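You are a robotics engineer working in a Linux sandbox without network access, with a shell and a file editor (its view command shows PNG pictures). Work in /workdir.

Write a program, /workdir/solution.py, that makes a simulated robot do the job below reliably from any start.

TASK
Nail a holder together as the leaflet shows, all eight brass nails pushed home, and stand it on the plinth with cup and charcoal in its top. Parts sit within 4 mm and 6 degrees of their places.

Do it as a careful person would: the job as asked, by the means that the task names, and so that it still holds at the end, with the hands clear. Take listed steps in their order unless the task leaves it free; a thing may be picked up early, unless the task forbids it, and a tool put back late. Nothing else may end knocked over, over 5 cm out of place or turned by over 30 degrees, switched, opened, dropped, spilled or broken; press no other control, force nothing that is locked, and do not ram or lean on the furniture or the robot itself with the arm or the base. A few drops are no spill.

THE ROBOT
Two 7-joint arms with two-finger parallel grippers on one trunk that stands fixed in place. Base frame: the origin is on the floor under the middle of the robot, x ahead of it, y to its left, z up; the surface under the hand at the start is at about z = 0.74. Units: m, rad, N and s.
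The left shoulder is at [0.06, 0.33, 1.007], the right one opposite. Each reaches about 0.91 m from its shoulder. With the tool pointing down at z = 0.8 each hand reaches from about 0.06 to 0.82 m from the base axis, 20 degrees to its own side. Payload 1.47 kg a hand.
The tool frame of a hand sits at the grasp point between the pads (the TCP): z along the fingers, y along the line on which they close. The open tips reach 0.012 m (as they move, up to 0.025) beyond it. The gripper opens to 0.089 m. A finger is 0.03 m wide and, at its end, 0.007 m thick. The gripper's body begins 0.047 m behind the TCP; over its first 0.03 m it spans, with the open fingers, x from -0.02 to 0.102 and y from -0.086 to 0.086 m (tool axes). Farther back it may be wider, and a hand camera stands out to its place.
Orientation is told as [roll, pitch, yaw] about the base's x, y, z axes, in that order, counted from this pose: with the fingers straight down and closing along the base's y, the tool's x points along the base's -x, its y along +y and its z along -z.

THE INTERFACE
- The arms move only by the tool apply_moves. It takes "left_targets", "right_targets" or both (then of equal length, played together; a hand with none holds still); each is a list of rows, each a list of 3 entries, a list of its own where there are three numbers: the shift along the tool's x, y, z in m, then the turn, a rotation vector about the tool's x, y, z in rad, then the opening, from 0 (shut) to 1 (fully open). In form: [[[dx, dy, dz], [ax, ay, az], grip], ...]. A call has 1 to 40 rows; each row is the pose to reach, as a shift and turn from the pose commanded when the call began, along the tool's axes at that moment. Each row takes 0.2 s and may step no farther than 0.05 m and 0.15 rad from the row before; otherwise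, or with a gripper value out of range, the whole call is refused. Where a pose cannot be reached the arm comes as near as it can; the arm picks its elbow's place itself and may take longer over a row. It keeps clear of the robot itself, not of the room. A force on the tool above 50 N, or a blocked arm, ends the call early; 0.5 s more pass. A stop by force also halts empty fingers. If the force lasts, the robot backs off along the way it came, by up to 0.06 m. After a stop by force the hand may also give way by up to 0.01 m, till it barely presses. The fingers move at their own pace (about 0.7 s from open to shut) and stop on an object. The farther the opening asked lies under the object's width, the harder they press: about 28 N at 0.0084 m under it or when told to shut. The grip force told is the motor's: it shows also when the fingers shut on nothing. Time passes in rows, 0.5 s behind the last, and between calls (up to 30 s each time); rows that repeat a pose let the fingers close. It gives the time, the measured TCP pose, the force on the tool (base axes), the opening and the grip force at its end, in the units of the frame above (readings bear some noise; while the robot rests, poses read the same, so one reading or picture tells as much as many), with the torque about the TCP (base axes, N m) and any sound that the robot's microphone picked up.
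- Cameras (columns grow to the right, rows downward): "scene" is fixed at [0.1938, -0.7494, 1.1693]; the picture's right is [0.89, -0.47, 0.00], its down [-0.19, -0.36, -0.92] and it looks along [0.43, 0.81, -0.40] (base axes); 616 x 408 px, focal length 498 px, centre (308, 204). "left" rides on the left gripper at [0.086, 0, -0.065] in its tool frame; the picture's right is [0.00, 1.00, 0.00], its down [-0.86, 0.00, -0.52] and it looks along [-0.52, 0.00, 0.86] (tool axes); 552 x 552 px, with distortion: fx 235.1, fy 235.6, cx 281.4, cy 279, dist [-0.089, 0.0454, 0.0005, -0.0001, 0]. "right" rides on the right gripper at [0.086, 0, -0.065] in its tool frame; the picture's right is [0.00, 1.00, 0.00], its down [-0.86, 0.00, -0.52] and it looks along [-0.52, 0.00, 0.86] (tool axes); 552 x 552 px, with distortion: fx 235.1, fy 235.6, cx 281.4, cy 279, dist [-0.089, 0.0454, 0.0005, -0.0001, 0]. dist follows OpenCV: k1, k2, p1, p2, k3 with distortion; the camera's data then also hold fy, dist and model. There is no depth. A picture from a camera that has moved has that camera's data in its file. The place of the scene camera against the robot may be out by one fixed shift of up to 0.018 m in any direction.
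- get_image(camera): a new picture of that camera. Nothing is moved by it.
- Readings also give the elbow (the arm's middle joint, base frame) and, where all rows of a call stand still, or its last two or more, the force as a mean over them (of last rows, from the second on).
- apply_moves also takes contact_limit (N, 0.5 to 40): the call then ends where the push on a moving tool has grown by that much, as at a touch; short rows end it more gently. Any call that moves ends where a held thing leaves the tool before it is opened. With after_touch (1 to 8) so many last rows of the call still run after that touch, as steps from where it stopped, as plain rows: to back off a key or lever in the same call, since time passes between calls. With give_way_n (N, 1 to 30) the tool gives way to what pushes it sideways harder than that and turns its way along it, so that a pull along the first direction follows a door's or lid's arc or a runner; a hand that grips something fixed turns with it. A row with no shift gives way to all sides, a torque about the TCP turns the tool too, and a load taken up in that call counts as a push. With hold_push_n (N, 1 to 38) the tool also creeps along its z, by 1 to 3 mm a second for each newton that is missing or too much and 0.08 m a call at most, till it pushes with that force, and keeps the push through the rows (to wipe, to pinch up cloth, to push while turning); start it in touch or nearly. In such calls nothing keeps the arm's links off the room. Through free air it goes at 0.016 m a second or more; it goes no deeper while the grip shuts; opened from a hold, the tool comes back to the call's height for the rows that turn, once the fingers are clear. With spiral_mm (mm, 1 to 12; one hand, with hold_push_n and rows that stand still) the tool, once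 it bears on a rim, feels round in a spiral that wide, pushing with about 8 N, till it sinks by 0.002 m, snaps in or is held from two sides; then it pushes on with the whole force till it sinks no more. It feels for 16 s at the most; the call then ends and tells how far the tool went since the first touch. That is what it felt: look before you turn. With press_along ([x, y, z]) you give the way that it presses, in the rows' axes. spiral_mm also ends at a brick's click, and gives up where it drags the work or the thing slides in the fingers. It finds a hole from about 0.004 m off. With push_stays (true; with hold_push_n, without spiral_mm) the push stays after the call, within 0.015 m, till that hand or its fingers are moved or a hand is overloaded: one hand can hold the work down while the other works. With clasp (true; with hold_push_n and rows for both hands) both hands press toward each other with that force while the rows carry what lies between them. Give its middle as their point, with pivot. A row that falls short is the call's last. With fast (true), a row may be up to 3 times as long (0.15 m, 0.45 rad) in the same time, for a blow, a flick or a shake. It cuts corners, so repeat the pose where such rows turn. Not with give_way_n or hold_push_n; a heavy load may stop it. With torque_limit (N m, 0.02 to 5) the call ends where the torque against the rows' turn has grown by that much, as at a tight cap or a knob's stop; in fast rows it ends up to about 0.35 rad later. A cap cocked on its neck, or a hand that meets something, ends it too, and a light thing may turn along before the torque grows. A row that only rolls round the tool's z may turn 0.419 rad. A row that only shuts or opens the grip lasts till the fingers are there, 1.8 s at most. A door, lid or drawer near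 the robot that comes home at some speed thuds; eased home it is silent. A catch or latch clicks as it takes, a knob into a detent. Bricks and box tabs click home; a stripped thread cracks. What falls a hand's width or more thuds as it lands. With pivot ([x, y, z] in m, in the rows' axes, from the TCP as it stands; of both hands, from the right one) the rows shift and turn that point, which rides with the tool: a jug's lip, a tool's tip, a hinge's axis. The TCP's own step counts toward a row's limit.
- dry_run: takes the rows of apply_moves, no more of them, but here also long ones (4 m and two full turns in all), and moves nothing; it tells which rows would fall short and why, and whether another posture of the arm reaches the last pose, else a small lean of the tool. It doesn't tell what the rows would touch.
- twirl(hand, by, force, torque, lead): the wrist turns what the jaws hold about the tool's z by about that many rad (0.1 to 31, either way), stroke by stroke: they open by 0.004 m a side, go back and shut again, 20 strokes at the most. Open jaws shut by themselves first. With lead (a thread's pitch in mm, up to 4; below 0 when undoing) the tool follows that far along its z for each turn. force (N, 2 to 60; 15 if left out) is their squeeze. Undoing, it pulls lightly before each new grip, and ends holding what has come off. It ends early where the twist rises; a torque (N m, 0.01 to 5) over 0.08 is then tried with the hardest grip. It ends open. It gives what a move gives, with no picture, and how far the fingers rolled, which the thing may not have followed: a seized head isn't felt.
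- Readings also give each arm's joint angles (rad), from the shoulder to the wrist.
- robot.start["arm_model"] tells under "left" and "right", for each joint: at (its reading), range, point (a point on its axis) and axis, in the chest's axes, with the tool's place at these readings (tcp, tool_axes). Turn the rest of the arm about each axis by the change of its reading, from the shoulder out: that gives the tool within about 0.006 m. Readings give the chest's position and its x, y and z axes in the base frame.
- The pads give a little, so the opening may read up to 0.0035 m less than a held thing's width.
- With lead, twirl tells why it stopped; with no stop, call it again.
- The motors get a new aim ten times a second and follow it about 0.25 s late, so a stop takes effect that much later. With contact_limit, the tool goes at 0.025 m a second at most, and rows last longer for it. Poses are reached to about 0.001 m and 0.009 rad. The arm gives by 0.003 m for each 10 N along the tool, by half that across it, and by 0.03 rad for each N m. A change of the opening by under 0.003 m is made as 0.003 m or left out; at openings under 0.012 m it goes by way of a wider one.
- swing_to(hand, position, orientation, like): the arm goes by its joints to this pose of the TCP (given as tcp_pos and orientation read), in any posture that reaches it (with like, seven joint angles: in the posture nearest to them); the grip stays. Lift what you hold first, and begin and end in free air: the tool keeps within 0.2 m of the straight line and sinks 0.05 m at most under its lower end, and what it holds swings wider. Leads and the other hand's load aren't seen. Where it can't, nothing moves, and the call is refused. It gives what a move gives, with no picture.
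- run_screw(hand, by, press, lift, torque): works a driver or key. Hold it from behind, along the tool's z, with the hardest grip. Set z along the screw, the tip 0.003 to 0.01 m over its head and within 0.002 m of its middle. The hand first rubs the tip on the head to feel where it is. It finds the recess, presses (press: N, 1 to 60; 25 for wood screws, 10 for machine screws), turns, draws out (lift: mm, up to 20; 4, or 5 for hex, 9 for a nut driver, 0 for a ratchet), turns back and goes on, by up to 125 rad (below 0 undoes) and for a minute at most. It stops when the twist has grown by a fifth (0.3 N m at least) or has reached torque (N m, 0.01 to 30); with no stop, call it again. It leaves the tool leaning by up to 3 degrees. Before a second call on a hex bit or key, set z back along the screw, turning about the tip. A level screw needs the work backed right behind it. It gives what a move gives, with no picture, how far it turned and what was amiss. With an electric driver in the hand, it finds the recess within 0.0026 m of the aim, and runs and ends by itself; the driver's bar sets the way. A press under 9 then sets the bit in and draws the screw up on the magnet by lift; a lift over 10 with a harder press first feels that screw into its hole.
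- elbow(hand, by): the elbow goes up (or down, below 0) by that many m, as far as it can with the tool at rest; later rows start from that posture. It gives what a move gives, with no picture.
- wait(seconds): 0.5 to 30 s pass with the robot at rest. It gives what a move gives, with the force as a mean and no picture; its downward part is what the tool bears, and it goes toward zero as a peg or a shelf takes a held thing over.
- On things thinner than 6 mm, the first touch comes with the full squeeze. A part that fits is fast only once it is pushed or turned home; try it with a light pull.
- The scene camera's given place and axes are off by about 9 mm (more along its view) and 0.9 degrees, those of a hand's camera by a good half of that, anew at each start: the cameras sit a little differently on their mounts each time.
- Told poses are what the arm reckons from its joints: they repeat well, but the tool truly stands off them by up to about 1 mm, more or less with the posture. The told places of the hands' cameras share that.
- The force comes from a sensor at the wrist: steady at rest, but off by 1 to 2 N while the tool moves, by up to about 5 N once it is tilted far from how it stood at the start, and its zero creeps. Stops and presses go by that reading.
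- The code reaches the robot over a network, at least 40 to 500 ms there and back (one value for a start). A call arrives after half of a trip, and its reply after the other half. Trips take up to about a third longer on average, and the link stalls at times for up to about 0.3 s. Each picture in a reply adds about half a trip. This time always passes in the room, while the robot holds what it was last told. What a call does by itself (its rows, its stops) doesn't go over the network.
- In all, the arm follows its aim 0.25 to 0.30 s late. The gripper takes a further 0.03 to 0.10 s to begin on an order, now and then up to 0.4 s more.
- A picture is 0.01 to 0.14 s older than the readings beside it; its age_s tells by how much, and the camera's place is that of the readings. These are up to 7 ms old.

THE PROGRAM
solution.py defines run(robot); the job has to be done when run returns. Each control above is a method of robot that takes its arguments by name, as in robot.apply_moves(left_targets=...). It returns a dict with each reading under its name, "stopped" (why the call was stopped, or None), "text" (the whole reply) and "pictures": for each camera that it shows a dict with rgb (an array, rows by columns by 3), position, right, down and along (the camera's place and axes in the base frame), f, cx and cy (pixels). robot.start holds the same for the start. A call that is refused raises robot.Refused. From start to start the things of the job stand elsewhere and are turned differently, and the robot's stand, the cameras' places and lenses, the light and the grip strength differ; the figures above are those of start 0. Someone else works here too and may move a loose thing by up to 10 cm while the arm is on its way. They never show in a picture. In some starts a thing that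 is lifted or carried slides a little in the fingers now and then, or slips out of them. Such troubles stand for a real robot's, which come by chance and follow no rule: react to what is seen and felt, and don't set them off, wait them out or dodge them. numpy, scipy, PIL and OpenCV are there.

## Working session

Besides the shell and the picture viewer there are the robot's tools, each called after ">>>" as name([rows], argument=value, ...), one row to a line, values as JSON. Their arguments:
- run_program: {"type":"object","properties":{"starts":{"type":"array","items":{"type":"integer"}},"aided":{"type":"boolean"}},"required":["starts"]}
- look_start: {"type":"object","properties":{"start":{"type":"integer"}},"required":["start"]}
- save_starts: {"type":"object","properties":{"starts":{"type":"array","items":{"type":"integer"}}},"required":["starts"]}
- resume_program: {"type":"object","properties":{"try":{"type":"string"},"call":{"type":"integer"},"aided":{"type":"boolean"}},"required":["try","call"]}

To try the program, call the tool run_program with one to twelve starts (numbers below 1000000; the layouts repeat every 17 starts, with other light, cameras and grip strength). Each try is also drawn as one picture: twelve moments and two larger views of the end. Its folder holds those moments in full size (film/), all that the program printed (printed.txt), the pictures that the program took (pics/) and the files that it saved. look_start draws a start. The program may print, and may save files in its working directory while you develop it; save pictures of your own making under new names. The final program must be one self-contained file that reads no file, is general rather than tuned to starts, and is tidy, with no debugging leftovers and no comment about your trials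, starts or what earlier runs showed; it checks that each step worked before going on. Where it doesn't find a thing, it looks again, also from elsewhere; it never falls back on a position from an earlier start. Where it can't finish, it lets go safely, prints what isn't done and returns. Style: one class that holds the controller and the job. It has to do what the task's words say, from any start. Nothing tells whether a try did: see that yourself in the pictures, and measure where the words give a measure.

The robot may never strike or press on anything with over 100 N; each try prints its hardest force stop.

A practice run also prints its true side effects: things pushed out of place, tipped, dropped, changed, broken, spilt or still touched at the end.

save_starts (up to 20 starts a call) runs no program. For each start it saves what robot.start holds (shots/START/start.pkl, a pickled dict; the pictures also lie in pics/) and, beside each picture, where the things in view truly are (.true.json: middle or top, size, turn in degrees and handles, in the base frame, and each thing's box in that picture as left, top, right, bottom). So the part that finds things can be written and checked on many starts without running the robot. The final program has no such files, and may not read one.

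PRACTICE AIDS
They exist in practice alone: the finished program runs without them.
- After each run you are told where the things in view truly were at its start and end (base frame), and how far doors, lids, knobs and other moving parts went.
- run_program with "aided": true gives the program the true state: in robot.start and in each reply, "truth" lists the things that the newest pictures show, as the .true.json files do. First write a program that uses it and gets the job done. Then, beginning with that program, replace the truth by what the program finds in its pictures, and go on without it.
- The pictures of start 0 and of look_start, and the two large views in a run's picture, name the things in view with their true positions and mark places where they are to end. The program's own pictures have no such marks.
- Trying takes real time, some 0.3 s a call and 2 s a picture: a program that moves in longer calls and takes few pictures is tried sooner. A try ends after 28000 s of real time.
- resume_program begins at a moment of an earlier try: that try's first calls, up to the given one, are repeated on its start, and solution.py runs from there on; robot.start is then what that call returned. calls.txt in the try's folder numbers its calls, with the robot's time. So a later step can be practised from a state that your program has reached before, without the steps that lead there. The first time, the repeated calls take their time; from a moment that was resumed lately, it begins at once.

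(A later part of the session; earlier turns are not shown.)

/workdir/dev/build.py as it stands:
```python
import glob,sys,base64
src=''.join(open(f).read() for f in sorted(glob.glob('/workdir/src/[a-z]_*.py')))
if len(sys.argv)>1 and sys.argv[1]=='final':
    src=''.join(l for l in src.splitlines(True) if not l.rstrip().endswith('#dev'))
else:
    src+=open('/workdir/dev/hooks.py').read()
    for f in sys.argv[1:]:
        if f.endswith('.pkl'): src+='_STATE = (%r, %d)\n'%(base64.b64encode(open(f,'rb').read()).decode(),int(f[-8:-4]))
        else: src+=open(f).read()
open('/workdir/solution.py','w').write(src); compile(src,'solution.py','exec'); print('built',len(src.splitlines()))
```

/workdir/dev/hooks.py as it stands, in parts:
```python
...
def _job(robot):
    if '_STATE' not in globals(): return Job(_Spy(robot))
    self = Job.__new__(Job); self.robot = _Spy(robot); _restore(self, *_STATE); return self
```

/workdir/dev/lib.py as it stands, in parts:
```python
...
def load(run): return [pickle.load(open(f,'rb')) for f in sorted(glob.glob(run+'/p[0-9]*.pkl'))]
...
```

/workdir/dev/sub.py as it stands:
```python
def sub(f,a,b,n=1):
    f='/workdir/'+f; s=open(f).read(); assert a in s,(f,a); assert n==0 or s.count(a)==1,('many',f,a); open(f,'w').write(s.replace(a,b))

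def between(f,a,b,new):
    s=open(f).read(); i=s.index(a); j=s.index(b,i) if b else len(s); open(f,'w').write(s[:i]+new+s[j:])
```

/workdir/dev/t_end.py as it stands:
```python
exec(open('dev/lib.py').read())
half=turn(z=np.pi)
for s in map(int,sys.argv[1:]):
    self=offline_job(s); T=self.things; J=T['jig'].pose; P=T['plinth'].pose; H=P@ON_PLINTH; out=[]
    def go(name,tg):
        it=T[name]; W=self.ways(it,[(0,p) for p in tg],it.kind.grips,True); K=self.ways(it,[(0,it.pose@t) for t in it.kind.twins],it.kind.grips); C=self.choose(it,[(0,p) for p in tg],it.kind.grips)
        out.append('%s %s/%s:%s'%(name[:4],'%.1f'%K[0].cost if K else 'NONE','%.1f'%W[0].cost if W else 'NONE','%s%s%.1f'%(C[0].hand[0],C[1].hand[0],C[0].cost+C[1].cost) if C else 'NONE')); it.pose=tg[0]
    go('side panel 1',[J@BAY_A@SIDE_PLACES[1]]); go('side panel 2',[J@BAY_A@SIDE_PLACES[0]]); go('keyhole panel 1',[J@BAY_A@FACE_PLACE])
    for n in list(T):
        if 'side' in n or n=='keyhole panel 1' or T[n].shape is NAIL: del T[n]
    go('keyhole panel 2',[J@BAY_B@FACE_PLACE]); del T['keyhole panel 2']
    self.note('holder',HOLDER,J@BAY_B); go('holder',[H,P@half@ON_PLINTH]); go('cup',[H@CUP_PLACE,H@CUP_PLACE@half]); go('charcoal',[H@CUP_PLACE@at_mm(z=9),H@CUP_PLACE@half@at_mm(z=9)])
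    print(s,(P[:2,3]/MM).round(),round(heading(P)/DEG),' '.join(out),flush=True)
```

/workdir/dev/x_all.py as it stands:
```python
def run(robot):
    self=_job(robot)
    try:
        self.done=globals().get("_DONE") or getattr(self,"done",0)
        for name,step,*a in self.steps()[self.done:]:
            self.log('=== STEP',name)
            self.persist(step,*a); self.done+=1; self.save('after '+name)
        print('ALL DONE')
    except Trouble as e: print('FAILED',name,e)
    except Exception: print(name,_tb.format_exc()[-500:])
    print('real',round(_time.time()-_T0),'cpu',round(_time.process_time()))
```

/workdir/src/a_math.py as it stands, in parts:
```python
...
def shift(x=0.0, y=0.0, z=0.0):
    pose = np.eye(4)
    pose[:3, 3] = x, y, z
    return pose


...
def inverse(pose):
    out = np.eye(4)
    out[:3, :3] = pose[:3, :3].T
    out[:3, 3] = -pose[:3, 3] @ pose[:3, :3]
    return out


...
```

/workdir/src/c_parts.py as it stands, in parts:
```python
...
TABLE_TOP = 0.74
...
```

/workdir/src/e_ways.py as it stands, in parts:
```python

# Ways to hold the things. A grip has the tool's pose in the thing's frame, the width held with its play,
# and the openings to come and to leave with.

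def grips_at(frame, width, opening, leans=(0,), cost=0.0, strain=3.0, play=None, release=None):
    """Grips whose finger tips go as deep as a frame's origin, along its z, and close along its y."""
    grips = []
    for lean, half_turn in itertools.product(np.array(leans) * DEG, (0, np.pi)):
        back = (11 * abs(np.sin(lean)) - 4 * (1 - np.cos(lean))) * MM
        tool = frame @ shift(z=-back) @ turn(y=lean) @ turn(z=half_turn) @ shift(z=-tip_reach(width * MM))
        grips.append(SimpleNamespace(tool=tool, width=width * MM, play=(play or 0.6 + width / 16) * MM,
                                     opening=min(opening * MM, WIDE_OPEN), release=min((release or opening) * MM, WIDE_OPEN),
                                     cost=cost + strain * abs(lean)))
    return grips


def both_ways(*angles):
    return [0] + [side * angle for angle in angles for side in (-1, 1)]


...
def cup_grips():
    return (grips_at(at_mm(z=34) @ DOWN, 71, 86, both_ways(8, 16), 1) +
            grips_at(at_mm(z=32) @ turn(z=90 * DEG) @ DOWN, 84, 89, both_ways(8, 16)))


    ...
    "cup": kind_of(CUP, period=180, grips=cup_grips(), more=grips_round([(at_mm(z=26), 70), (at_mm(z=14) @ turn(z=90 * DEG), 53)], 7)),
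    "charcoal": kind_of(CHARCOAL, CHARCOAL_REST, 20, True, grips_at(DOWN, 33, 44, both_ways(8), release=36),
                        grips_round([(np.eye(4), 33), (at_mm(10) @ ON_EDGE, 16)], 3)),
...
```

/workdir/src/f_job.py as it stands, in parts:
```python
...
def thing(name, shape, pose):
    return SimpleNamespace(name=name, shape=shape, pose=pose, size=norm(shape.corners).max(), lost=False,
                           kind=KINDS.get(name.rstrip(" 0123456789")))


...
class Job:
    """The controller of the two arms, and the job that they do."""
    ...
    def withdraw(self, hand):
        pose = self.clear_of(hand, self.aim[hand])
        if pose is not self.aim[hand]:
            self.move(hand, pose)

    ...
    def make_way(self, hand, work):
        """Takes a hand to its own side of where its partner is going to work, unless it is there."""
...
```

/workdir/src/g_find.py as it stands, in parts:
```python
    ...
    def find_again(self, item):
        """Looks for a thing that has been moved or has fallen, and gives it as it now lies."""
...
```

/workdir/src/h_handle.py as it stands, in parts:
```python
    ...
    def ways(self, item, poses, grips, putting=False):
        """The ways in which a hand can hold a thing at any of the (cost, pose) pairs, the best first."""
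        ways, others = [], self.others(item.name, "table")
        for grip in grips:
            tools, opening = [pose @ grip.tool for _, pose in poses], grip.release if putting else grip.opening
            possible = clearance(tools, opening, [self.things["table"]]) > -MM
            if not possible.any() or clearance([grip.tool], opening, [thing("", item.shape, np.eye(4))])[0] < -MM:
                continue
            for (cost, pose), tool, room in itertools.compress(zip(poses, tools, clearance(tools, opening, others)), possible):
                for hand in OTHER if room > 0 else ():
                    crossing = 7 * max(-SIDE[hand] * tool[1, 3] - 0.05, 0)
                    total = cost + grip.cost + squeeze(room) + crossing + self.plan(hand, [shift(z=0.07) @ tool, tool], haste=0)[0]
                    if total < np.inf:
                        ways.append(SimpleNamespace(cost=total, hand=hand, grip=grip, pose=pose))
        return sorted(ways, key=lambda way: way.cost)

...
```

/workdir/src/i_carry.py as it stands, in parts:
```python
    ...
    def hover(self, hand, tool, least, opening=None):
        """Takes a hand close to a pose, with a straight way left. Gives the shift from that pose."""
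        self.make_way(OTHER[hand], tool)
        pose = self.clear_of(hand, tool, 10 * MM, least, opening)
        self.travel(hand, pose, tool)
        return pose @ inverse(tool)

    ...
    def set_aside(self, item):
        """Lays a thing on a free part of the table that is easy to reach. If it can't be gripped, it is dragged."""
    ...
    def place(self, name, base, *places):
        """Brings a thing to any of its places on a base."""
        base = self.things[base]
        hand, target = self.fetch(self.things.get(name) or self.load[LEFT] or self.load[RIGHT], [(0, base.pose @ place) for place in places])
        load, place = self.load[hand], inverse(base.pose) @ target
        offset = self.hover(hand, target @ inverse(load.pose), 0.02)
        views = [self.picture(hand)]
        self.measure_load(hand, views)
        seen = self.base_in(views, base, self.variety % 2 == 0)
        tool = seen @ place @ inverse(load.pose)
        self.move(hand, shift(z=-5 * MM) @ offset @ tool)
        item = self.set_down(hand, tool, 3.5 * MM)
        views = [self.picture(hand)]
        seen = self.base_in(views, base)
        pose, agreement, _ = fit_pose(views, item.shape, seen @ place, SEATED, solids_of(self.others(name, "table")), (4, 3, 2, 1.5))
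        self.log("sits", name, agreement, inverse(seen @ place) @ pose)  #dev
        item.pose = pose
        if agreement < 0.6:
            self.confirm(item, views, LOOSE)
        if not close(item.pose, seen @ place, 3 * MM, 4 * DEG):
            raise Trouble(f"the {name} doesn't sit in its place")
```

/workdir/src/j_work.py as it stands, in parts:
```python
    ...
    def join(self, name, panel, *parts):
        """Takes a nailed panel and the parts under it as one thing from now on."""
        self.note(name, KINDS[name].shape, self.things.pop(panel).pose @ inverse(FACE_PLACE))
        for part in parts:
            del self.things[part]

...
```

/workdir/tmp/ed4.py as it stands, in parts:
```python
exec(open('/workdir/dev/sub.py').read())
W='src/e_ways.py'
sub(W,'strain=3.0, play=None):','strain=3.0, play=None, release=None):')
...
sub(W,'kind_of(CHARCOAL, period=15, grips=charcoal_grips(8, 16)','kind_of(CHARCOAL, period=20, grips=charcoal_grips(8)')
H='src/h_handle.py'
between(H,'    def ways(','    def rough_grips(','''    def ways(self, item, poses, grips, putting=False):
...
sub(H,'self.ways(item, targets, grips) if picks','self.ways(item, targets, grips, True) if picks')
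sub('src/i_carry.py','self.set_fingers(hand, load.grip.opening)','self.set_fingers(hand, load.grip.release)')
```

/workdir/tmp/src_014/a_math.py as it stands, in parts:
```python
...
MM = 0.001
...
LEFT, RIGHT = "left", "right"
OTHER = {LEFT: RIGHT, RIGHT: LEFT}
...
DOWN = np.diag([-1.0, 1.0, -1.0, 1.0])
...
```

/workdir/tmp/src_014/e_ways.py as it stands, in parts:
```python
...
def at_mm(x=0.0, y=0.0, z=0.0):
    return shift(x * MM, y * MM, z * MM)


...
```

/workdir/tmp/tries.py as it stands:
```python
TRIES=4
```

```bash
cd /workdir && cat > tmp/e.py <<'EOF'
exec(open('/workdir/dev/sub.py').read())
sub('src/e_ways.py','''# Ways to hold the things. A grip has the tool's pose in the thing's frame, the width held with its play,
# and the openings to come and to leave with.

def grips_at(frame, width, opening, leans=(0,), cost=0.0, strain=3.0, play=None, release=None):''','''# Ways to hold the things. A grip has the tool's pose in the thing's frame, the width held with its play,
# the openings to come and to leave with, and how far above its place the fingers keep the thing.

def grips_at(frame, width, opening, leans=(0,), cost=0.0, strain=3.0, release=None, rise=0):''')
sub('src/e_ways.py','''play=(play or 0.6 + width / 16) * MM,''','''play=(0.6 + width / 16) * MM, rise=at_mm(z=rise),''')
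sub('src/e_ways.py','''grips_at(at_mm(z=34) @ DOWN, 71, 86, both_ways(8, 16), 1)''','''grips_at(at_mm(z=33) @ DOWN, 71, 86, both_ways(8, 14, 20), 4, release=77, rise=9)''')
sub('src/e_ways.py','''grips_at(DOWN, 33, 44, both_ways(8), release=36)''','''grips_at(at_mm(z=1) @ DOWN, 33, 44, both_ways(8, 14, 19), release=36)''')
sub('src/g_find.py','''            tools, opening = [pose @ grip.tool for _, pose in poses], grip.release if putting else grip.opening
''','''            rise, opening = (grip.rise, grip.release) if putting else (np.eye(4), grip.opening)
            tools = [rise @ pose @ grip.tool for _, pose in poses]
''')
sub('src/i_carry.py','''offset = self.hover(hand, target @ inverse(load.pose), 0.02)''','''offset = self.hover(hand, load.grip.rise @ target @ inverse(load.pose), 0.02)''')
sub('src/i_carry.py','''tool = seen @ place @ inverse(load.pose)''','''tool = load.grip.rise @ seen @ place @ inverse(load.pose)''')
EOF
python3 tmp/e.py; grep -n "play=" src/*.py; dev/T dev/t_end.py 12 -- 3 14; cat dev/t_drop.py
```

```text
src/e_ways.py:12:        grips.append(SimpleNamespace(tool=tool, width=width * MM, play=(0.6 + width / 16) * MM, rise=at_mm(z=rise),
12 [742. -65.] 16 side 0.0/0.0:ll0.0 side 0.0/0.2:ll0.2 keyh 0.3/0.6:ll0.9 keyh 0.3/0.0:ll0.4 hold 0.2/0.5:lr0.7 cup NONE/NONE:NONE char 0.4/5.6:rr6.4
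3 [ 663. -139.] 70 side 0.0/0.0:ll0.1 side 0.1/0.0:ll0.1 keyh 0.3/0.6:ll0.9 keyh 0.3/0.0:ll0.4 hold 0.0/0.0:rr1.7 cup 0.0/0.6:rr0.6 char 0.0/4.9:rr4.9
14 [ 647. -223.] -89 side 0.0/0.0:ll0.1 side 0.1/0.0:ll0.1 keyh 0.3/0.6:ll0.9 keyh 0.3/0.0:ll0.4 hold 0.0/0.0:rr2.9 cup 0.0/0.6:rr0.6 char 0.7/4.9:rr6.3
exec(open('dev/lib.py').read())
Job.log=lambda s,*a: print('   ',*[eul(x@DOWN) if isinstance(x,np.ndarray) and x.shape==(4,4) else x for x in a])
class Stop(Exception): pass
def stop(*a,**k): raise Stop()
Job.take=lambda s,it,w: (print('    take',w.hand,eul(w.pose@w.grip.tool),'w',round(w.grip.width/MM),'o',round(w.grip.opening/MM),'c',round(w.grip.cost,1)),stop()); Job.set_fingers=stop
half=turn(z=np.pi)
def lying(shape,x,y,R): return shift(x,y,.74-(shape.corners@R[2,:3]).min())@R
for case in sys.argv[1:]:
    self=offline_job(12 if case in('drag','farcup') else 14 if case=='farcoal' else 2); J=self.things['jig'].pose; T=self.things; H=T['plinth'].pose@ON_PLINTH
    if case=='drag': it=T['nail 8']; tg=[J@BAY_A@FACE_PLACE@shift(*HOLES[0])@OVER@turn(z=y)@shift(z=-.007) for y in np.arange(12)*np.pi/6]
    if case=='lean': it=self.note('side panel 1',SIDE_PANEL,shift(.461,.413,.7605)@turn(z=84*DEG)@turn(y=-2*DEG)@turn(x=127*DEG)); tg=[J@BAY_A@SIDE_PLACES[1]]
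    if case=='flat': it=self.note('side panel 1',SIDE_PANEL,lying(SIDE_PANEL,.36,.25,turn(z=1.3)@ON_EDGE)); tg=[J@BAY_A@SIDE_PLACES[1]]
    if case=='face': it=self.note('keyhole panel 1',FACE_PANEL,lying(FACE_PANEL,.35,.25,turn(z=1.5)@OVER)); tg=[J@BAY_A@FACE_PLACE]
    if case=='trough': it=self.note('trough',TROUGH,lying(TROUGH,.35,.25,turn(z=1.5)@ON_EDGE@turn(z=-FLARE*-1))); tg=[J@BAY_B@OVER]
    if case=='holder': it=self.note('holder',HOLDER,lying(HOLDER,.35,.25,turn(z=1.5)@ON_EDGE@turn(z=FLARE))); tg=[H,H@OVER]
    if case.startswith('cup') or case=='farcup':
        self.note('holder',HOLDER,H); tg=[H@CUP_PLACE,H@CUP_PLACE@half]
        it=T['cup'] if case=='farcup' else self.note('cup',CUP,lying(CUP,.63,-.22,{'cup1':OVER,'cup2':turn(x=1.45),'cup3':turn(y=1.15)}[case]))
    if 'coal' in case:
        self.note('holder',HOLDER,H); self.note('cup',CUP,H@CUP_PLACE); tg=[H@CUP_PLACE@at_mm(z=9),H@CUP_PLACE@half@at_mm(z=9)]
        it=T['charcoal'] if case!='coal1' else self.note('charcoal',CHARCOAL,lying(CHARCOAL,.63,-.22,ON_EDGE))
    t=time.time(); print(case)
    try: self.fetch(it,[(0,p) for p in tg])
    except Stop: pass
    except Trouble as e: print('   ',e)
    print('    t',round(time.time()-t))Traceback (most recent call last):
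  File "/workdir/tmp/e.py", line 12, in <module>
    sub('src/g_find.py','''            tools, opening = [pose @ grip.tool for _, pose in poses], grip.release if putting else grip.opening
    ~~~^^^^^^^^^^^^^^^^^^^^^^^^^^^^^^^^^^^^^^^^^^^^^^^^^^^^^^^^^^^^^^^^^^^^^^^^^^^^^^^^^^^^^^^^^^^^^^^^^^^^^^^^^^^^^^^^^^^^^^^^^^^^^^^^^^^
    ''','''            rise, opening = (grip.rise, grip.release) if putting else (np.eye(4), grip.opening)
    ^^^^^^^^^^^^^^^^^^^^^^^^^^^^^^^^^^^^^^^^^^^^^^^^^^^^^^^^^^^^^^^^^^^^^^^^^^^^^^^^^^^^^^^^^^^^^^^^^^^^^^
                tools = [rise @ pose @ grip.tool for _, pose in poses]
                ^^^^^^^^^^^^^^^^^^^^^^^^^^^^^^^^^^^^^^^^^^^^^^^^^^^^^^
    ''')
    ^^^^
  File "<string>", line 2, in sub
AssertionError: ('/workdir/src/g_find.py', '            tools, opening = [pose @ grip.tool for _, pose in poses], grip.release if putting else grip.opening\n')
```

```bash
cd /workdir && cat > tmp/e.py <<'EOF'
exec(open('/workdir/dev/sub.py').read())
sub('src/h_handle.py','''            tools, opening = [pose @ grip.tool for _, pose in poses], grip.release if putting else grip.opening
''','''            rise, opening = (grip.rise, grip.release) if putting else (np.eye(4), grip.opening)
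            tools = [rise @ pose @ grip.tool for _, pose in poses]
''')
sub('src/i_carry.py','''offset = self.hover(hand, target @ inverse(load.pose), 0.02)''','''offset = self.hover(hand, load.grip.rise @ target @ inverse(load.pose), 0.02)''')
sub('src/i_carry.py','''tool = seen @ place @ inverse(load.pose)''','''tool = load.grip.rise @ seen @ place @ inverse(load.pose)''')
EOF
python3 tmp/e.py; dev/T dev/t_end.py 12 -- 3 14; python3 dev/t_drop.py farcup
```

```text
12 [742. -65.] 16 side 0.0/0.0:ll0.0 side 0.0/0.2:ll0.2 keyh 0.3/0.6:ll0.9 keyh 0.3/0.0:ll0.4 hold 0.2/0.5:lr0.7 cup NONE/5.6:NONE char 0.4/5.6:rr6.4
3 [ 663. -139.] 70 side 0.0/0.0:ll0.1 side 0.1/0.0:ll0.1 keyh 0.3/0.6:ll0.9 keyh 0.3/0.0:ll0.4 hold 0.0/0.0:rr1.7 cup 0.0/0.6:rr0.6 char 0.0/4.9:rr4.9
14 [ 647. -223.] -89 side 0.0/0.0:ll0.1 side 0.1/0.0:ll0.1 keyh 0.3/0.6:ll0.9 keyh 0.3/0.0:ll0.4 hold 0.0/0.0:rr2.9 cup 0.0/0.6:rr0.6 char 0.7/4.9:rr6.3
farcup
    aside cup right 3.3091132965545156 7.6947037445187405 [ 555. -300.  740.] [ -0.  -0. 143.]
    take right [ 886. -223.  762.] [  -2.   46. -174.] w 40 o 80 c 3.1
    t 19
```

```bash
cd /workdir && cat > tmp/e.py <<'EOF'
exec(open('/workdir/dev/sub.py').read())
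between('src/j_work.py','    def recover(self):','    def steps(self):','''    def stand_clear(self):
        """Gets the hands into free air on their own sides."""
        for hand in sorted(OTHER, key=lambda hand: bool(self.load[hand])):
            self.withdraw(hand)
        for hand in (LEFT, RIGHT, LEFT):
            with contextlib.suppress(Trouble):
                self.make_way(hand, shift(0.45, 0, TABLE_TOP + 0.15) @ DOWN)

    def recover(self):
        """Lays down what is badly held, and finds what is lost."""
        self.stand_clear()
        load = self.load[LEFT] or self.load[RIGHT]
        if load and (self.variety % 3 == 2 or not any(load.grip is grip for grip in load.kind.all_grips)):
            self.set_aside(load)
        for item in [item for item in self.things.values() if item.lost]:
            self.find_again(item)

    def persist(self, step, *arguments):
        """Does a step, and again with more variety as long as it runs into trouble. Gives the trouble that is left."""
        for self.variety in range(TRIES):
            try:
                if self.variety:
                    self.recover()
                return step(*arguments)
            except (Trouble, self.robot.Refused, ValueError) as trouble:
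                self.log("TROUBLE", trouble, "" if isinstance(trouble, Trouble) else _tb.format_exc()[-900:])  #dev
                print("T#%d" % self.robot.n, str(trouble)[:60])  #dev
                self.save("trouble")  #dev
                if self.variety == TRIES - 1:
                    return trouble

''')
s=open('src/j_work.py').read()
s+='''
    def work(self):
        steps = self.steps()
        for number, (_, step, *arguments) in enumerate(steps):
            if number < getattr(self, "done", 0): continue  #dev
            self.log("=== STEP", _)  #dev
            trouble = self.persist(step, *arguments)
            if trouble:
                print(f"Stopped because {trouble}. Not done:", "; ".join(name for name, *_ in steps[number:] if name))
                break
            self.done = number + 1; self.save("after " + _)  #dev
        else:
            print("The holder is nailed together and stands on the plinth with cup and charcoal.")
        for hand in OTHER:
            with contextlib.suppress(Trouble, self.robot.Refused):
                if self.load[hand]:
                    self.set_aside(self.load[hand])
        with contextlib.suppress(Trouble, self.robot.Refused):
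            self.stand_clear()


def run(robot):
    Job(robot).work()
'''
open('src/j_work.py','w').write(s)
open('dev/x_all.py','w').write('''def run(robot):
    self=_job(robot)
    try: self.work()
    except Exception: print(_tb.format_exc()[-700:])
    print('real',round(_time.time()-_T0),'cpu',round(_time.process_time()))
''')
EOF
python3 tmp/e.py; cat dev/sub.py; cat tmp/tries.py; python3 dev/build.py dev/x_all.py tmp/tries.py; sed -n 60,100p src/j_work.py; df -h /workdir | tail -1
```

```text
def sub(f,a,b,n=1):
    f='/workdir/'+f; s=open(f).read(); assert a in s,(f,a); assert n==0 or s.count(a)==1,('many',f,a); open(f,'w').write(s.replace(a,b))

def between(f,a,b,new):
    s=open(f).read(); i=s.index(a); j=s.index(b,i) if b else len(s); open(f,'w').write(s[:i]+new+s[j:])
TRIES=4
built 1988
        self.move(hand, at(30))
        if home or height < 2 * HEAD_HALF + MM:
            self.standing, self.nails_left = None, self.nails_left + (not home)
        if not home:
            raise Trouble("a nail doesn't go home")

    def join(self, name, panel, *parts):
        """Takes a nailed panel and the parts under it as one thing from now on."""
        self.note(name, KINDS[name].shape, self.things.pop(panel).pose @ inverse(FACE_PLACE))
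        for part in parts:
            del self.things[part]

    # The job

    def stand_clear(self):
        """Gets the hands into free air on their own sides."""
        for hand in sorted(OTHER, key=lambda hand: bool(self.load[hand])):
            self.withdraw(hand)
        for hand in (LEFT, RIGHT, LEFT):
            with contextlib.suppress(Trouble):
                self.make_way(hand, shift(0.45, 0, TABLE_TOP + 0.15) @ DOWN)

    def recover(self):
        """Lays down what is badly held, and finds what is lost."""
        self.stand_clear()
        load = self.load[LEFT] or self.load[RIGHT]
        if load and (self.variety % 3 == 2 or not any(load.grip is grip for grip in load.kind.all_grips)):
            self.set_aside(load)
        for item in [item for item in self.things.values() if item.lost]:
            self.find_again(item)

    def persist(self, step, *arguments):
        """Does a step, and again with more variety as long as it runs into trouble. Gives the trouble that is left."""
        for self.variety in range(TRIES):
            try:
                if self.variety:
                    self.recover()
                return step(*arguments)
            except (Trouble, self.robot.Refused, ValueError) as trouble:
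                self.log("TROUBLE", trouble, "" if isinstance(trouble, Trouble) else _tb.format_exc()[-900:])  #dev
                print("T#%d" % self.robot.n, str(trouble)[:60])  #dev
/dev/vda        252G  3.6G   78G   5% /
```

>>> run_program(starts=[0,2,4,5,6,8,12,16])

```text
start 0: the program ran to its end; ended at 816 s after 317 calls; force stops 0; side effects: none; picture: runs/020_start0/film.png
truly, at the start (base frame, m): small plinth middle [0.582, -0.112, 0.76], turned -143.0 degrees; drilled side panel middle [0.466, 0.355, 0.78], turned -90.0 degrees; drilled side panel middle [0.418, 0.355, 0.78], turned -90.0 degrees; drilled keyhole panel middle [0.603, 0.369, 0.764], turned 173.0 degrees; drilled keyhole panel middle [0.618, 0.493, 0.764], turned 173.0 degrees; tin cup middle [0.433, -0.009, 0.76], turned 56.0 degrees; charcoal tablet middle [0.487, -0.308, 0.748], turned 15.0 degrees; brass dome nail middle [0.419, -0.341, 0.744], turned 139.0 degrees; brass dome nail middle [0.769, -0.264, 0.744], turned -87.0 degrees; brass dome nail middle [0.659, -0.259, 0.744], turned 104.0 degrees; brass dome nail middle [0.396, 0.097, 0.744], turned -157.0 degrees; brass dome nail middle [0.663, -0.347, 0.744], turned -26.0 degrees; brass dome nail middle [0.427, 0.167, 0.744], turned 12.0 degrees; brass dome nail middle [0.605, -0.25, 0.744], turned -136.0 degrees; nail block middle [0.462, -0.17, 0.746], turned -90.0 degrees; slotted block middle [0.442, 0.355, 0.754], turned -90.0 degrees
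truly, at the end (base frame, m): small plinth middle [0.601, -0.168, 0.76], turned -141.0 degrees; drilled side panel middle [0.583, 0.007, 0.802], turned 176.0 degrees; drilled side panel middle [0.584, 0.082, 0.801], turned -175.0 degrees; drilled keyhole panel middle [0.579, 0.291, 0.761], turned -169.0 degrees; drilled keyhole panel middle [0.584, 0.045, 0.769], turned 180.0 degrees; tin cup middle [0.433, -0.009, 0.76], turned 56.0 degrees; charcoal tablet middle [0.487, -0.308, 0.748], turned 15.0 degrees; brass dome nail middle [0.419, -0.341, 0.744], turned 139.0 degrees; brass dome nail middle [0.769, -0.264, 0.744], turned -87.0 degrees; brass dome nail middle [0.659, -0.259, 0.744], turned 104.0 degrees; brass dome nail middle [0.605, -0.25, 0.744], turned -136.0 degrees; panel rest middle [0.615, 0.426, 0.75], turned -95.0 degrees; slotted block middle [0.439, 0.373, 0.754], turned -80.0 degrees; nail block middle [0.462, -0.17, 0.746], turned -90.0 degrees; leaflet middle [0.79, 0.081, 0.873], turned -90.0 degrees; brass thumb nut middle [0.645, 0.75, 0.747], turned -90.0 degrees
T#258 the keyhole panel 2 slipped out of the left hand
T#277 the keyhole panel 2 slipped out of the left hand
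T#297 the left hand missed the keyhole panel 2
T#316 the left hand missed the keyhole panel 2
Stopped because the left hand missed the keyhole panel 2. Not done: lay keyhole panel 2 on; push nail 1 home in keyhole panel 2; push nail 2 home in keyhole panel 2; push nail 3 home in keyhole panel 2; push nail 4 home in keyhole panel 2; stand the holder on the plinth; hang the cup in the holder; lay the charcoal in the cup
real 1236 cpu 249

start 2: the program ran to its end; ended at 1580 s after 589 calls; force stops 2, the hardest at 62 N; side effects: none; picture: runs/020_start2/film.png
truly, at the start (base frame, m): small plinth middle [0.564, -0.067, 0.76], turned -80.0 degrees; drilled side panel middle [0.412, 0.458, 0.78], turned -72.0 degrees; drilled side panel middle [0.366, 0.443, 0.78], turned -72.0 degrees; drilled keyhole panel middle [0.55, 0.413, 0.764], turned 180.0 degrees; drilled keyhole panel middle [0.55, 0.538, 0.764], turned 180.0 degrees; tin cup middle [0.633, -0.209, 0.76], turned 63.0 degrees; charcoal tablet middle [0.546, -0.2, 0.748], turned -102.0 degrees; brass dome nail middle [0.521, -0.263, 0.744], turned 100.0 degrees; brass dome nail middle [0.423, -0.254, 0.744], turned 9.0 degrees; brass dome nail middle [0.384, 0.086, 0.744], turned 111.0 degrees; brass dome nail middle [0.476, -0.147, 0.744], turned -92.0 degrees; brass dome nail middle [0.555, -0.15, 0.744], turned 74.0 degrees; brass dome nail middle [0.345, 0.03, 0.744], turned 135.0 degrees; nail block middle [0.412, -0.12, 0.746], turned -90.0 degrees; leaflet middle [0.753, 0.157, 0.873], turned -90.0 degrees; slotted block middle [0.389, 0.451, 0.754], turned -72.0 degrees
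truly, at the end (base frame, m): small plinth middle [0.564, -0.067, 0.76], turned -80.0 degrees; drilled side panel middle [0.534, 0.057, 0.801], turned 176.0 degrees; drilled side panel middle [0.534, 0.133, 0.801], turned -175.0 degrees; drilled keyhole panel middle [0.534, 0.095, 0.833], turned -180.0 degrees; drilled keyhole panel middle [0.534, 0.095, 0.769], turned -180.0 degrees; tin cup middle [0.633, -0.209, 0.76], turned 63.0 degrees; charcoal tablet middle [0.546, -0.2, 0.748], turned -102.0 degrees; brass dome nail middle [0.351, 0.103, 0.743], turned 86.0 degrees; brass dome nail middle [0.371, 0.031, 0.743], turned -159.0 degrees; brass dome nail middle [0.484, 0.061, 0.828], turned 69.0 degrees; brass dome nail middle [0.629, 0.096, 0.744], turned -116.0 degrees; slotted block middle [0.389, 0.45, 0.754], turned -72.0 degrees; nail block middle [0.412, -0.12, 0.746], turned -90.0 degrees; panel rest middle [0.55, 0.473, 0.75], turned -90.0 degrees
T#84 the right hand met something
T#100 there is no way to shift the nail 5
T#143 the right hand met something
T#159 there is no way to shift the nail 5
T#200 the right hand missed the nail 10
T#215 there is no way to shift the nail 5
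T#279 the right hand met something
T#294 there is no way to shift the nail 5
T#301 the nail 3 slipped out of the right hand
T#452 a nail missed its hole
T#462 a nail missed its hole
T#514 there is no way to shift the nail 5
T#522 the right hand met something
T#567 a nail missed its hole
T#577 a nail missed its hole
Stopped because a nail missed its hole. Not done: push nail 2 home in keyhole panel 2; push nail 3 home in keyhole panel 2; push nail 4 home in keyhole panel 2; stand the holder on the plinth; hang the cup in the holder; lay the charcoal in the cup
real 2413 cpu 741

start 4: the program ran to its end; ended at 916 s after 388 calls; force stops 0; side effects: none; picture: runs/020_start4/film.png
truly, at the start (base frame, m): small plinth middle [0.305, 0.037, 0.76], turned -8.0 degrees; drilled side panel middle [0.359, 0.286, 0.78], turned -99.0 degrees; drilled side panel middle [0.312, 0.294, 0.78], turned -99.0 degrees; drilled keyhole panel middle [0.498, 0.289, 0.764], turned 179.0 degrees; drilled keyhole panel middle [0.5, 0.414, 0.764], turned 179.0 degrees; tin cup middle [0.602, -0.26, 0.76], turned -100.0 degrees; charcoal tablet middle [0.302, -0.4, 0.748], turned -149.0 degrees; brass dome nail middle [0.527, -0.173, 0.744], turned -132.0 degrees; brass dome nail middle [0.291, -0.293, 0.744], turned -16.0 degrees; brass dome nail middle [0.439, -0.459, 0.744], turned 161.0 degrees; brass dome nail middle [0.533, -0.225, 0.744], turned 133.0 degrees; brass dome nail middle [0.47, -0.223, 0.744], turned 168.0 degrees; brass dome nail middle [0.441, -0.168, 0.744], turned -63.0 degrees; brass dome nail middle [0.441, -0.268, 0.744], turned 112.0 degrees; brass dome nail middle [0.668, -0.354, 0.744], turned 66.0 degrees; leaflet middle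 [0.699, 0.044, 0.873], turned -89.0 degrees
truly, at the end (base frame, m): small plinth middle [0.305, 0.037, 0.76], turned -8.0 degrees; drilled side panel middle [0.484, -0.092, 0.801], turned 175.0 degrees; drilled side panel middle [0.484, -0.016, 0.801], turned -175.0 degrees; drilled keyhole panel middle [0.484, -0.055, 0.833], turned 180.0 degrees; drilled keyhole panel middle [0.484, -0.055, 0.769], turned 180.0 degrees; tin cup middle [0.602, -0.26, 0.76], turned -100.0 degrees; charcoal tablet middle [0.302, -0.4, 0.748], turned -149.0 degrees; brass dome nail middle [0.434, -0.02, 0.828], turned 108.0 degrees; brass dome nail middle [0.439, -0.459, 0.744], turned 161.0 degrees; brass dome nail middle [0.434, -0.088, 0.828], turned 109.0 degrees; brass dome nail middle [0.668, -0.354, 0.744], turned 66.0 degrees; nail block middle [0.362, -0.27, 0.746], turned -90.0 degrees; slotted block middle [0.335, 0.29, 0.754], turned -99.0 degrees; panel rest middle [0.499, 0.349, 0.75], turned -91.0 degrees; leaflet middle [0.699, 0.044, 0.873], turned -89.0 degrees; brass thumb nut middle [0.48, 0.65, 0.747], turned -90.0 degrees
T#371 a nail doesn't go home
T#376 a nail doesn't go home
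T#381 a nail doesn't go home
T#386 a nail doesn't go home
Stopped because a nail doesn't go home. Not done: push nail 2 home in keyhole panel 2; push nail 3 home in keyhole panel 2; push nail 4 home in keyhole panel 2; stand the holder on the plinth; hang the cup in the holder; lay the charcoal in the cup
real 1454 cpu 248

start 5: the program ran to its end; ended at 1371 s after 605 calls; force stops 0; side effects: none; picture: runs/020_start5/film.png
truly, at the start (base frame, m): small plinth middle [0.504, -0.115, 0.76], turned 163.0 degrees; drilled side panel middle [0.352, 0.428, 0.78], turned -81.0 degrees; drilled side panel middle [0.304, 0.421, 0.78], turned -81.0 degrees; drilled keyhole panel middle [0.474, 0.342, 0.764], turned 180.0 degrees; drilled keyhole panel middle [0.475, 0.467, 0.764], turned 180.0 degrees; tin cup middle [0.49, -0.268, 0.76], turned -102.0 degrees; charcoal tablet middle [0.566, -0.285, 0.748], turned 1.0 degrees; brass dome nail middle [0.336, -0.018, 0.744], turned 91.0 degrees; brass dome nail middle [0.281, 0.126, 0.744], turned -56.0 degrees; brass dome nail middle [0.29, -0.113, 0.744], turned 168.0 degrees; brass dome nail middle [0.288, 0.015, 0.744], turned -150.0 degrees; brass dome nail middle [0.337, -0.072, 0.744], turned 64.0 degrees; brass dome nail middle [0.355, -0.322, 0.744], turned 171.0 degrees; brass dome nail middle [0.381, -0.107, 0.744], turned 59.0 degrees; leaflet middle [0.694, 0.096, 0.873], turned -92.0 degrees; nail block middle [0.361, -0.243, 0.746], turned -90.0 degrees
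truly, at the end (base frame, m): small plinth middle [0.504, -0.115, 0.76], turned 163.0 degrees; drilled side panel middle [0.482, 0.007, 0.802], turned 175.0 degrees; drilled side panel middle [0.483, 0.082, 0.802], turned -176.0 degrees; drilled keyhole panel middle [0.484, 0.045, 0.834], turned -180.0 degrees; drilled keyhole panel middle [0.483, 0.045, 0.769], turned 180.0 degrees; tin cup middle [0.49, -0.268, 0.76], turned -102.0 degrees; charcoal tablet middle [0.566, -0.285, 0.748], turned 1.0 degrees; brass dome nail middle [0.277, 0.135, 0.751], turned 130.0 degrees; brass dome nail middle [0.324, -0.04, 0.751], turned -155.0 degrees; brass dome nail middle [0.399, -0.076, 0.751], turned -79.0 degrees; panel rest middle [0.475, 0.402, 0.75], turned -90.0 degrees; slotted block middle [0.328, 0.424, 0.754], turned -81.0 degrees; nail block middle [0.361, -0.243, 0.746], turned -90.0 degrees; leaflet middle [0.694, 0.096, 0.873], turned -92.0 degrees
truly, parts that move: light switch turns from -8 (shut) to 8 (open) degrees: 8 at the start, 8 to 8 on the way, 8 at the end
T#125 the nail 1 slipped out of the right hand
T#215 a nail missed its hole
T#225 a nail missed its hole
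T#286 a nail isn't to be seen
T#340 the nail 6 slipped out of the left hand
T#452 there is no way to shift the nail 10
T#461 the nail 8 slipped out of the right hand
T#482 the right hand missed the nail 12
T#588 a nail missed its hole
Stopped because a nail missed its hole. Not done: push nail 1 home in keyhole panel 2; push nail 2 home in keyhole panel 2; push nail 3 home in keyhole panel 2; push nail 4 home in keyhole panel 2; stand the holder on the plinth; hang the cup in the holder; lay the charcoal in the cup
real 1832 cpu 365

start 6: the program ran to its end; ended at 1079 s after 456 calls; force stops 0; side effects: none; picture: runs/020_start6/film.png
truly, at the start (base frame, m): small plinth middle [0.435, -0.163, 0.76], turned -102.0 degrees; drilled side panel middle [0.301, 0.376, 0.78], turned -105.0 degrees; drilled side panel middle [0.255, 0.388, 0.78], turned -105.0 degrees; drilled keyhole panel middle [0.439, 0.306, 0.764], turned -180.0 degrees; drilled keyhole panel middle [0.438, 0.431, 0.764], turned -180.0 degrees; tin cup middle [0.443, -0.294, 0.76], turned -149.0 degrees; charcoal tablet middle [0.274, -0.036, 0.748], turned -171.0 degrees; brass dome nail middle [0.229, -0.036, 0.744], turned 139.0 degrees; brass dome nail middle [0.28, -0.381, 0.744], turned 114.0 degrees; brass dome nail middle [0.619, -0.268, 0.744], turned 135.0 degrees; brass dome nail middle [0.315, -0.332, 0.744], turned 86.0 degrees; brass dome nail middle [0.247, 0.079, 0.744], turned -152.0 degrees; brass dome nail middle [0.264, 0.039, 0.744], turned 52.0 degrees; brass dome nail middle [0.299, -0.119, 0.744], turned 6.0 degrees; brass dome nail middle [0.366, -0.433, 0.744], turned -115.0 degrees; leaflet middle [0.648, 0.046, 0.873], turned -91.0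 degrees
truly, at the end (base frame, m): small plinth middle [0.435, -0.163, 0.76], turned -102.0 degrees; drilled side panel middle [0.434, -0.043, 0.801], turned 175.0 degrees; drilled side panel middle [0.434, 0.032, 0.801], turned -175.0 degrees; drilled keyhole panel middle [0.434, -0.005, 0.833], turned -180.0 degrees; drilled keyhole panel middle [0.434, -0.005, 0.769], turned -180.0 degrees; tin cup middle [0.443, -0.294, 0.76], turned -149.0 degrees; charcoal tablet middle [0.274, -0.036, 0.748], turned -171.0 degrees; brass dome nail middle [0.484, -0.047, 0.769], turned -91.0 degrees; brass dome nail middle [0.28, -0.382, 0.743], turned 40.0 degrees; panel rest middle [0.439, 0.366, 0.75], turned -90.0 degrees; slotted block middle [0.277, 0.382, 0.754], turned -105.0 degrees; nail block middle [0.312, -0.22, 0.746], turned -90.0 degrees; leaflet middle [0.648, 0.046, 0.873], turned -91.0 degrees
truly, parts that move: light switch turns from -8 (shut) to 8 (open) degrees: 8 at the start, 8 to 8 on the way, 8 at the end
T#42 the right arm finds no free way
T#44 the right arm finds no free way
T#324 a nail doesn't go into the side panel
T#340 the left arm finds no free way
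T#374 the left arm finds no free way
T#408 the left arm finds no free way
T#409 the left arm finds no free way
T#416 the left hand missed the nail 6
T#443 the left hand missed the nail 9
Stopped because the left hand missed the nail 9. Not done: push nail 4 home in keyhole panel 2; stand the holder on the plinth; hang the cup in the holder; lay the charcoal in the cup
real 1696 cpu 322

start 8: the program ran to its end; ended at 1306 s after 599 calls; force stops 0; side effects: none; picture: runs/020_start8/film.png
truly, at the start (base frame, m): small plinth middle [0.579, -0.049, 0.76], turned 25.0 degrees; drilled side panel middle [0.454, 0.499, 0.78], turned -98.0 degrees; drilled side panel middle [0.406, 0.506, 0.78], turned -98.0 degrees; drilled keyhole panel middle [0.622, 0.491, 0.764], turned -167.0 degrees; drilled keyhole panel middle [0.595, 0.613, 0.764], turned -167.0 degrees; tin cup middle [0.48, -0.244, 0.76], turned 152.0 degrees; charcoal tablet middle [0.663, -0.2, 0.748], turned 134.0 degrees; brass dome nail middle [0.384, -0.089, 0.744], turned 168.0 degrees; brass dome nail middle [0.408, 0.142, 0.744], turned 91.0 degrees; brass dome nail middle [0.579, -0.165, 0.744], turned -121.0 degrees; brass dome nail middle [0.395, 0.179, 0.744], turned -130.0 degrees; brass dome nail middle [0.396, -0.149, 0.744], turned -124.0 degrees; brass dome nail middle [0.468, 0.156, 0.744], turned 64.0 degrees; nail block middle [0.462, -0.07, 0.746], turned -90.0 degrees; leaflet middle [0.786, 0.197, 0.873], turned -90.0 degrees; slotted block middle [0.43, 0.503, 0.754], turned -98.0 degrees
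truly, at the end (base frame, m): small plinth middle [0.579, -0.049, 0.76], turned 25.0 degrees; drilled side panel middle [0.584, 0.107, 0.801], turned 175.0 degrees; drilled side panel middle [0.584, 0.182, 0.801], turned -175.0 degrees; drilled keyhole panel middle [0.584, 0.145, 0.833], turned -180.0 degrees; drilled keyhole panel middle [0.584, 0.145, 0.769], turned -180.0 degrees; tin cup middle [0.48, -0.244, 0.76], turned 152.0 degrees; charcoal tablet middle [0.663, -0.2, 0.748], turned 134.0 degrees; brass dome nail middle [0.534, 0.178, 0.828], turned 91.0 degrees; brass dome nail middle [0.634, 0.103, 0.834], turned 89.0 degrees; brass dome nail middle [0.614, -0.249, 0.751], turned 28.0 degrees; brass dome nail middle [0.634, 0.103, 0.769], turned -94.0 degrees; nail block middle [0.462, -0.07, 0.746], turned -90.0 degrees; slotted block middle [0.43, 0.503, 0.754], turned -98.0 degrees; panel rest middle [0.609, 0.55, 0.75], turned -77.0 degrees; leaflet middle [0.786, 0.197, 0.873], turned -90.0 degrees
T#137 a nail isn't to be seen
T#251 the right hand missed the nail 11
T#537 the right hand missed the nail 12
T#557 the right hand missed the nail 13
T#576 the right hand missed the nail 14
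T#594 the right hand missed the nail 15
Stopped because the right hand missed the nail 15. Not done: push nail 4 home in keyhole panel 2; stand the holder on the plinth; hang the cup in the holder; lay the charcoal in the cup
real 1769 cpu 292

start 12: the program ran to its end; ended at 1536 s after 528 calls; force stops 0; side effects: none; picture: runs/020_start12/film.png
truly, at the start (base frame, m): small plinth middle [0.742, -0.065, 0.76], turned 16.0 degrees; drilled side panel middle [0.61, 0.378, 0.78], turned -105.0 degrees; drilled side panel middle [0.564, 0.391, 0.78], turned -105.0 degrees; drilled keyhole panel middle [0.744, 0.429, 0.764], turned -172.0 degrees; drilled keyhole panel middle [0.727, 0.553, 0.764], turned -172.0 degrees; tin cup middle [0.9, -0.221, 0.76], turned 8.0 degrees; charcoal tablet middle [0.757, -0.245, 0.748], turned -87.0 degrees; slotted block middle [0.587, 0.384, 0.754], turned -105.0 degrees; nail block middle [0.612, -0.12, 0.746], turned -90.0 degrees
truly, at the end (base frame, m): small plinth middle [0.742, -0.065, 0.76], turned 16.0 degrees; drilled side panel middle [0.733, 0.283, 0.802], turned -175.0 degrees; drilled side panel middle [0.733, 0.208, 0.802], turned 176.0 degrees; drilled keyhole panel middle [0.744, 0.429, 0.764], turned -172.0 degrees; drilled keyhole panel middle [0.734, 0.245, 0.834], turned -180.0 degrees; tin cup middle [0.9, -0.221, 0.76], turned 8.0 degrees; charcoal tablet middle [0.757, -0.245, 0.748], turned -87.0 degrees; brass dome nail middle [0.683, 0.212, 0.828], turned 76.0 degrees; brass dome nail middle [0.549, -0.018, 0.744], turned 116.0 degrees; brass dome nail middle [0.683, 0.278, 0.828], turned -108.0 degrees; brass dome nail middle [0.642, -0.006, 0.743],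 turned -158.0 degrees; brass dome nail middle [0.56, 0.144, 0.743], turned -1.0 degrees; brass dome nail middle [0.84, 0.009, 0.743], turned -79.0 degrees; brass dome nail middle [0.643, -0.239, 0.744], turned 26.0 degrees; brass dome nail middle [0.56, 0.082, 0.744], turned 174.0 degrees; slotted block middle [0.587, 0.384, 0.754], turned -105.0 degrees
truly, parts that move: light switch turns from -8 (shut) to 8 (open) degrees: 8 at the start, 8 to 8 on the way, 8 at the end
T#99 there is no way to shift the nail 9
T#289 there is no way to hold the nail 16
T#432 the nail 21 isn't where it was
T#453 the right hand missed the nail 5
T#503 the right hand missed the nail 24
T#524 the right hand missed the nail 25
Stopped because the right hand missed the nail 25. Not done: push nail 3 home in keyhole panel 1; push nail 4 home in keyhole panel 1; turn it over into bay B; lay keyhole panel 2 on; push nail 1 home in keyhole panel 2; push nail 2 home in keyhole panel 2; push nail 3 home in keyhole panel 2; push nail 4 home in keyhole panel 2; stand the holder on the plinth; hang the cup in the holder; lay the charcoal in the cup
real 2186 cpu 885

start 16: the program ran to its end; ended at 523 s after 219 calls; force stops 0; side effects: hj face1 on the floor; picture: runs/020_start16/film.png
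truly, at the start (base frame, m): small plinth middle [0.571, -0.371, 0.76], turned 79.0 degrees; drilled side panel middle [0.51, 0.314, 0.78], turned -79.0 degrees; drilled side panel middle [0.463, 0.305, 0.78], turned -79.0 degrees; drilled keyhole panel middle [0.709, 0.321, 0.764], turned -180.0 degrees; drilled keyhole panel middle [0.708, 0.446, 0.764], turned -180.0 degrees; tin cup middle [0.757, -0.342, 0.76], turned -25.0 degrees; charcoal tablet middle [0.465, -0.074, 0.748], turned -33.0 degrees; brass dome nail middle [0.48, 0.189, 0.744], turned -100.0 degrees; brass dome nail middle [0.6, -0.28, 0.744], turned 175.0 degrees; brass dome nail middle [0.474, 0.013, 0.744], turned 59.0 degrees; brass dome nail middle [0.426, -0.125, 0.744], turned 163.0 degrees; brass dome nail middle [0.433, -0.274, 0.744], turned -73.0 degrees; nail block middle [0.512, -0.22, 0.746], turned -90.0 degrees; slotted block middle [0.487, 0.31, 0.754], turned -79.0 degrees; leaflet middle [0.837, 0.045, 0.873], turned -91.0 degrees
truly, at the end (base frame, m): small plinth middle [0.571, -0.371, 0.76], turned 79.0 degrees; drilled side panel middle [0.633, 0.183, 0.802], turned -175.0 degrees; drilled side panel middle [0.463, 0.162, 0.75], turned -167.0 degrees; drilled keyhole panel middle [0.709, 0.321, 0.764], turned -180.0 degrees; drilled keyhole panel middle [0.106, 0.359, 0.004], turned -95.0 degrees; tin cup middle [0.757, -0.342, 0.76], turned -25.0 degrees; charcoal tablet middle [0.465, -0.074, 0.748], turned -33.0 degrees; brass dome nail middle [0.479, 0.189, 0.744], turned 170.0 degrees; brass dome nail middle [0.454, 0.128, 0.751], turned 126.0 degrees; brass dome nail middle [0.6, -0.28, 0.744], turned 175.0 degrees; brass dome nail middle [0.474, 0.013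, 0.744], turned 59.0 degrees; brass dome nail middle [0.638, -0.193, 0.744], turned -14.0 degrees; brass dome nail middle [0.426, -0.125, 0.744], turned 163.0 degrees; brass dome nail middle [0.592, 0.072, 0.755], turned -163.0 degrees; brass dome nail middle [0.433, -0.274, 0.744], turned -73.0 degrees; slotted block middle [0.487, 0.31, 0.754], turned -78.0 degrees
T#156 a nail missed its hole
T#172 a nail doesn't go home
T#202 a nail doesn't go into the side panel
T#208 a nail doesn't stand out of the fingers
Stopped because a nail doesn't stand out of the fingers. Not done: push nail 1 home in keyhole panel 1; push nail 2 home in keyhole panel 1; push nail 3 home in keyhole panel 1; push nail 4 home in keyhole panel 1; turn it over into bay B; lay keyhole panel 2 on; push nail 1 home in keyhole panel 2; push nail 2 home in keyhole panel 2; push nail 3 home in keyhole panel 2; push nail 4 home in keyhole panel 2; stand the holder on the plinth; hang the cup in the holder; lay the charcoal in the cup
real 781 cpu 162
```

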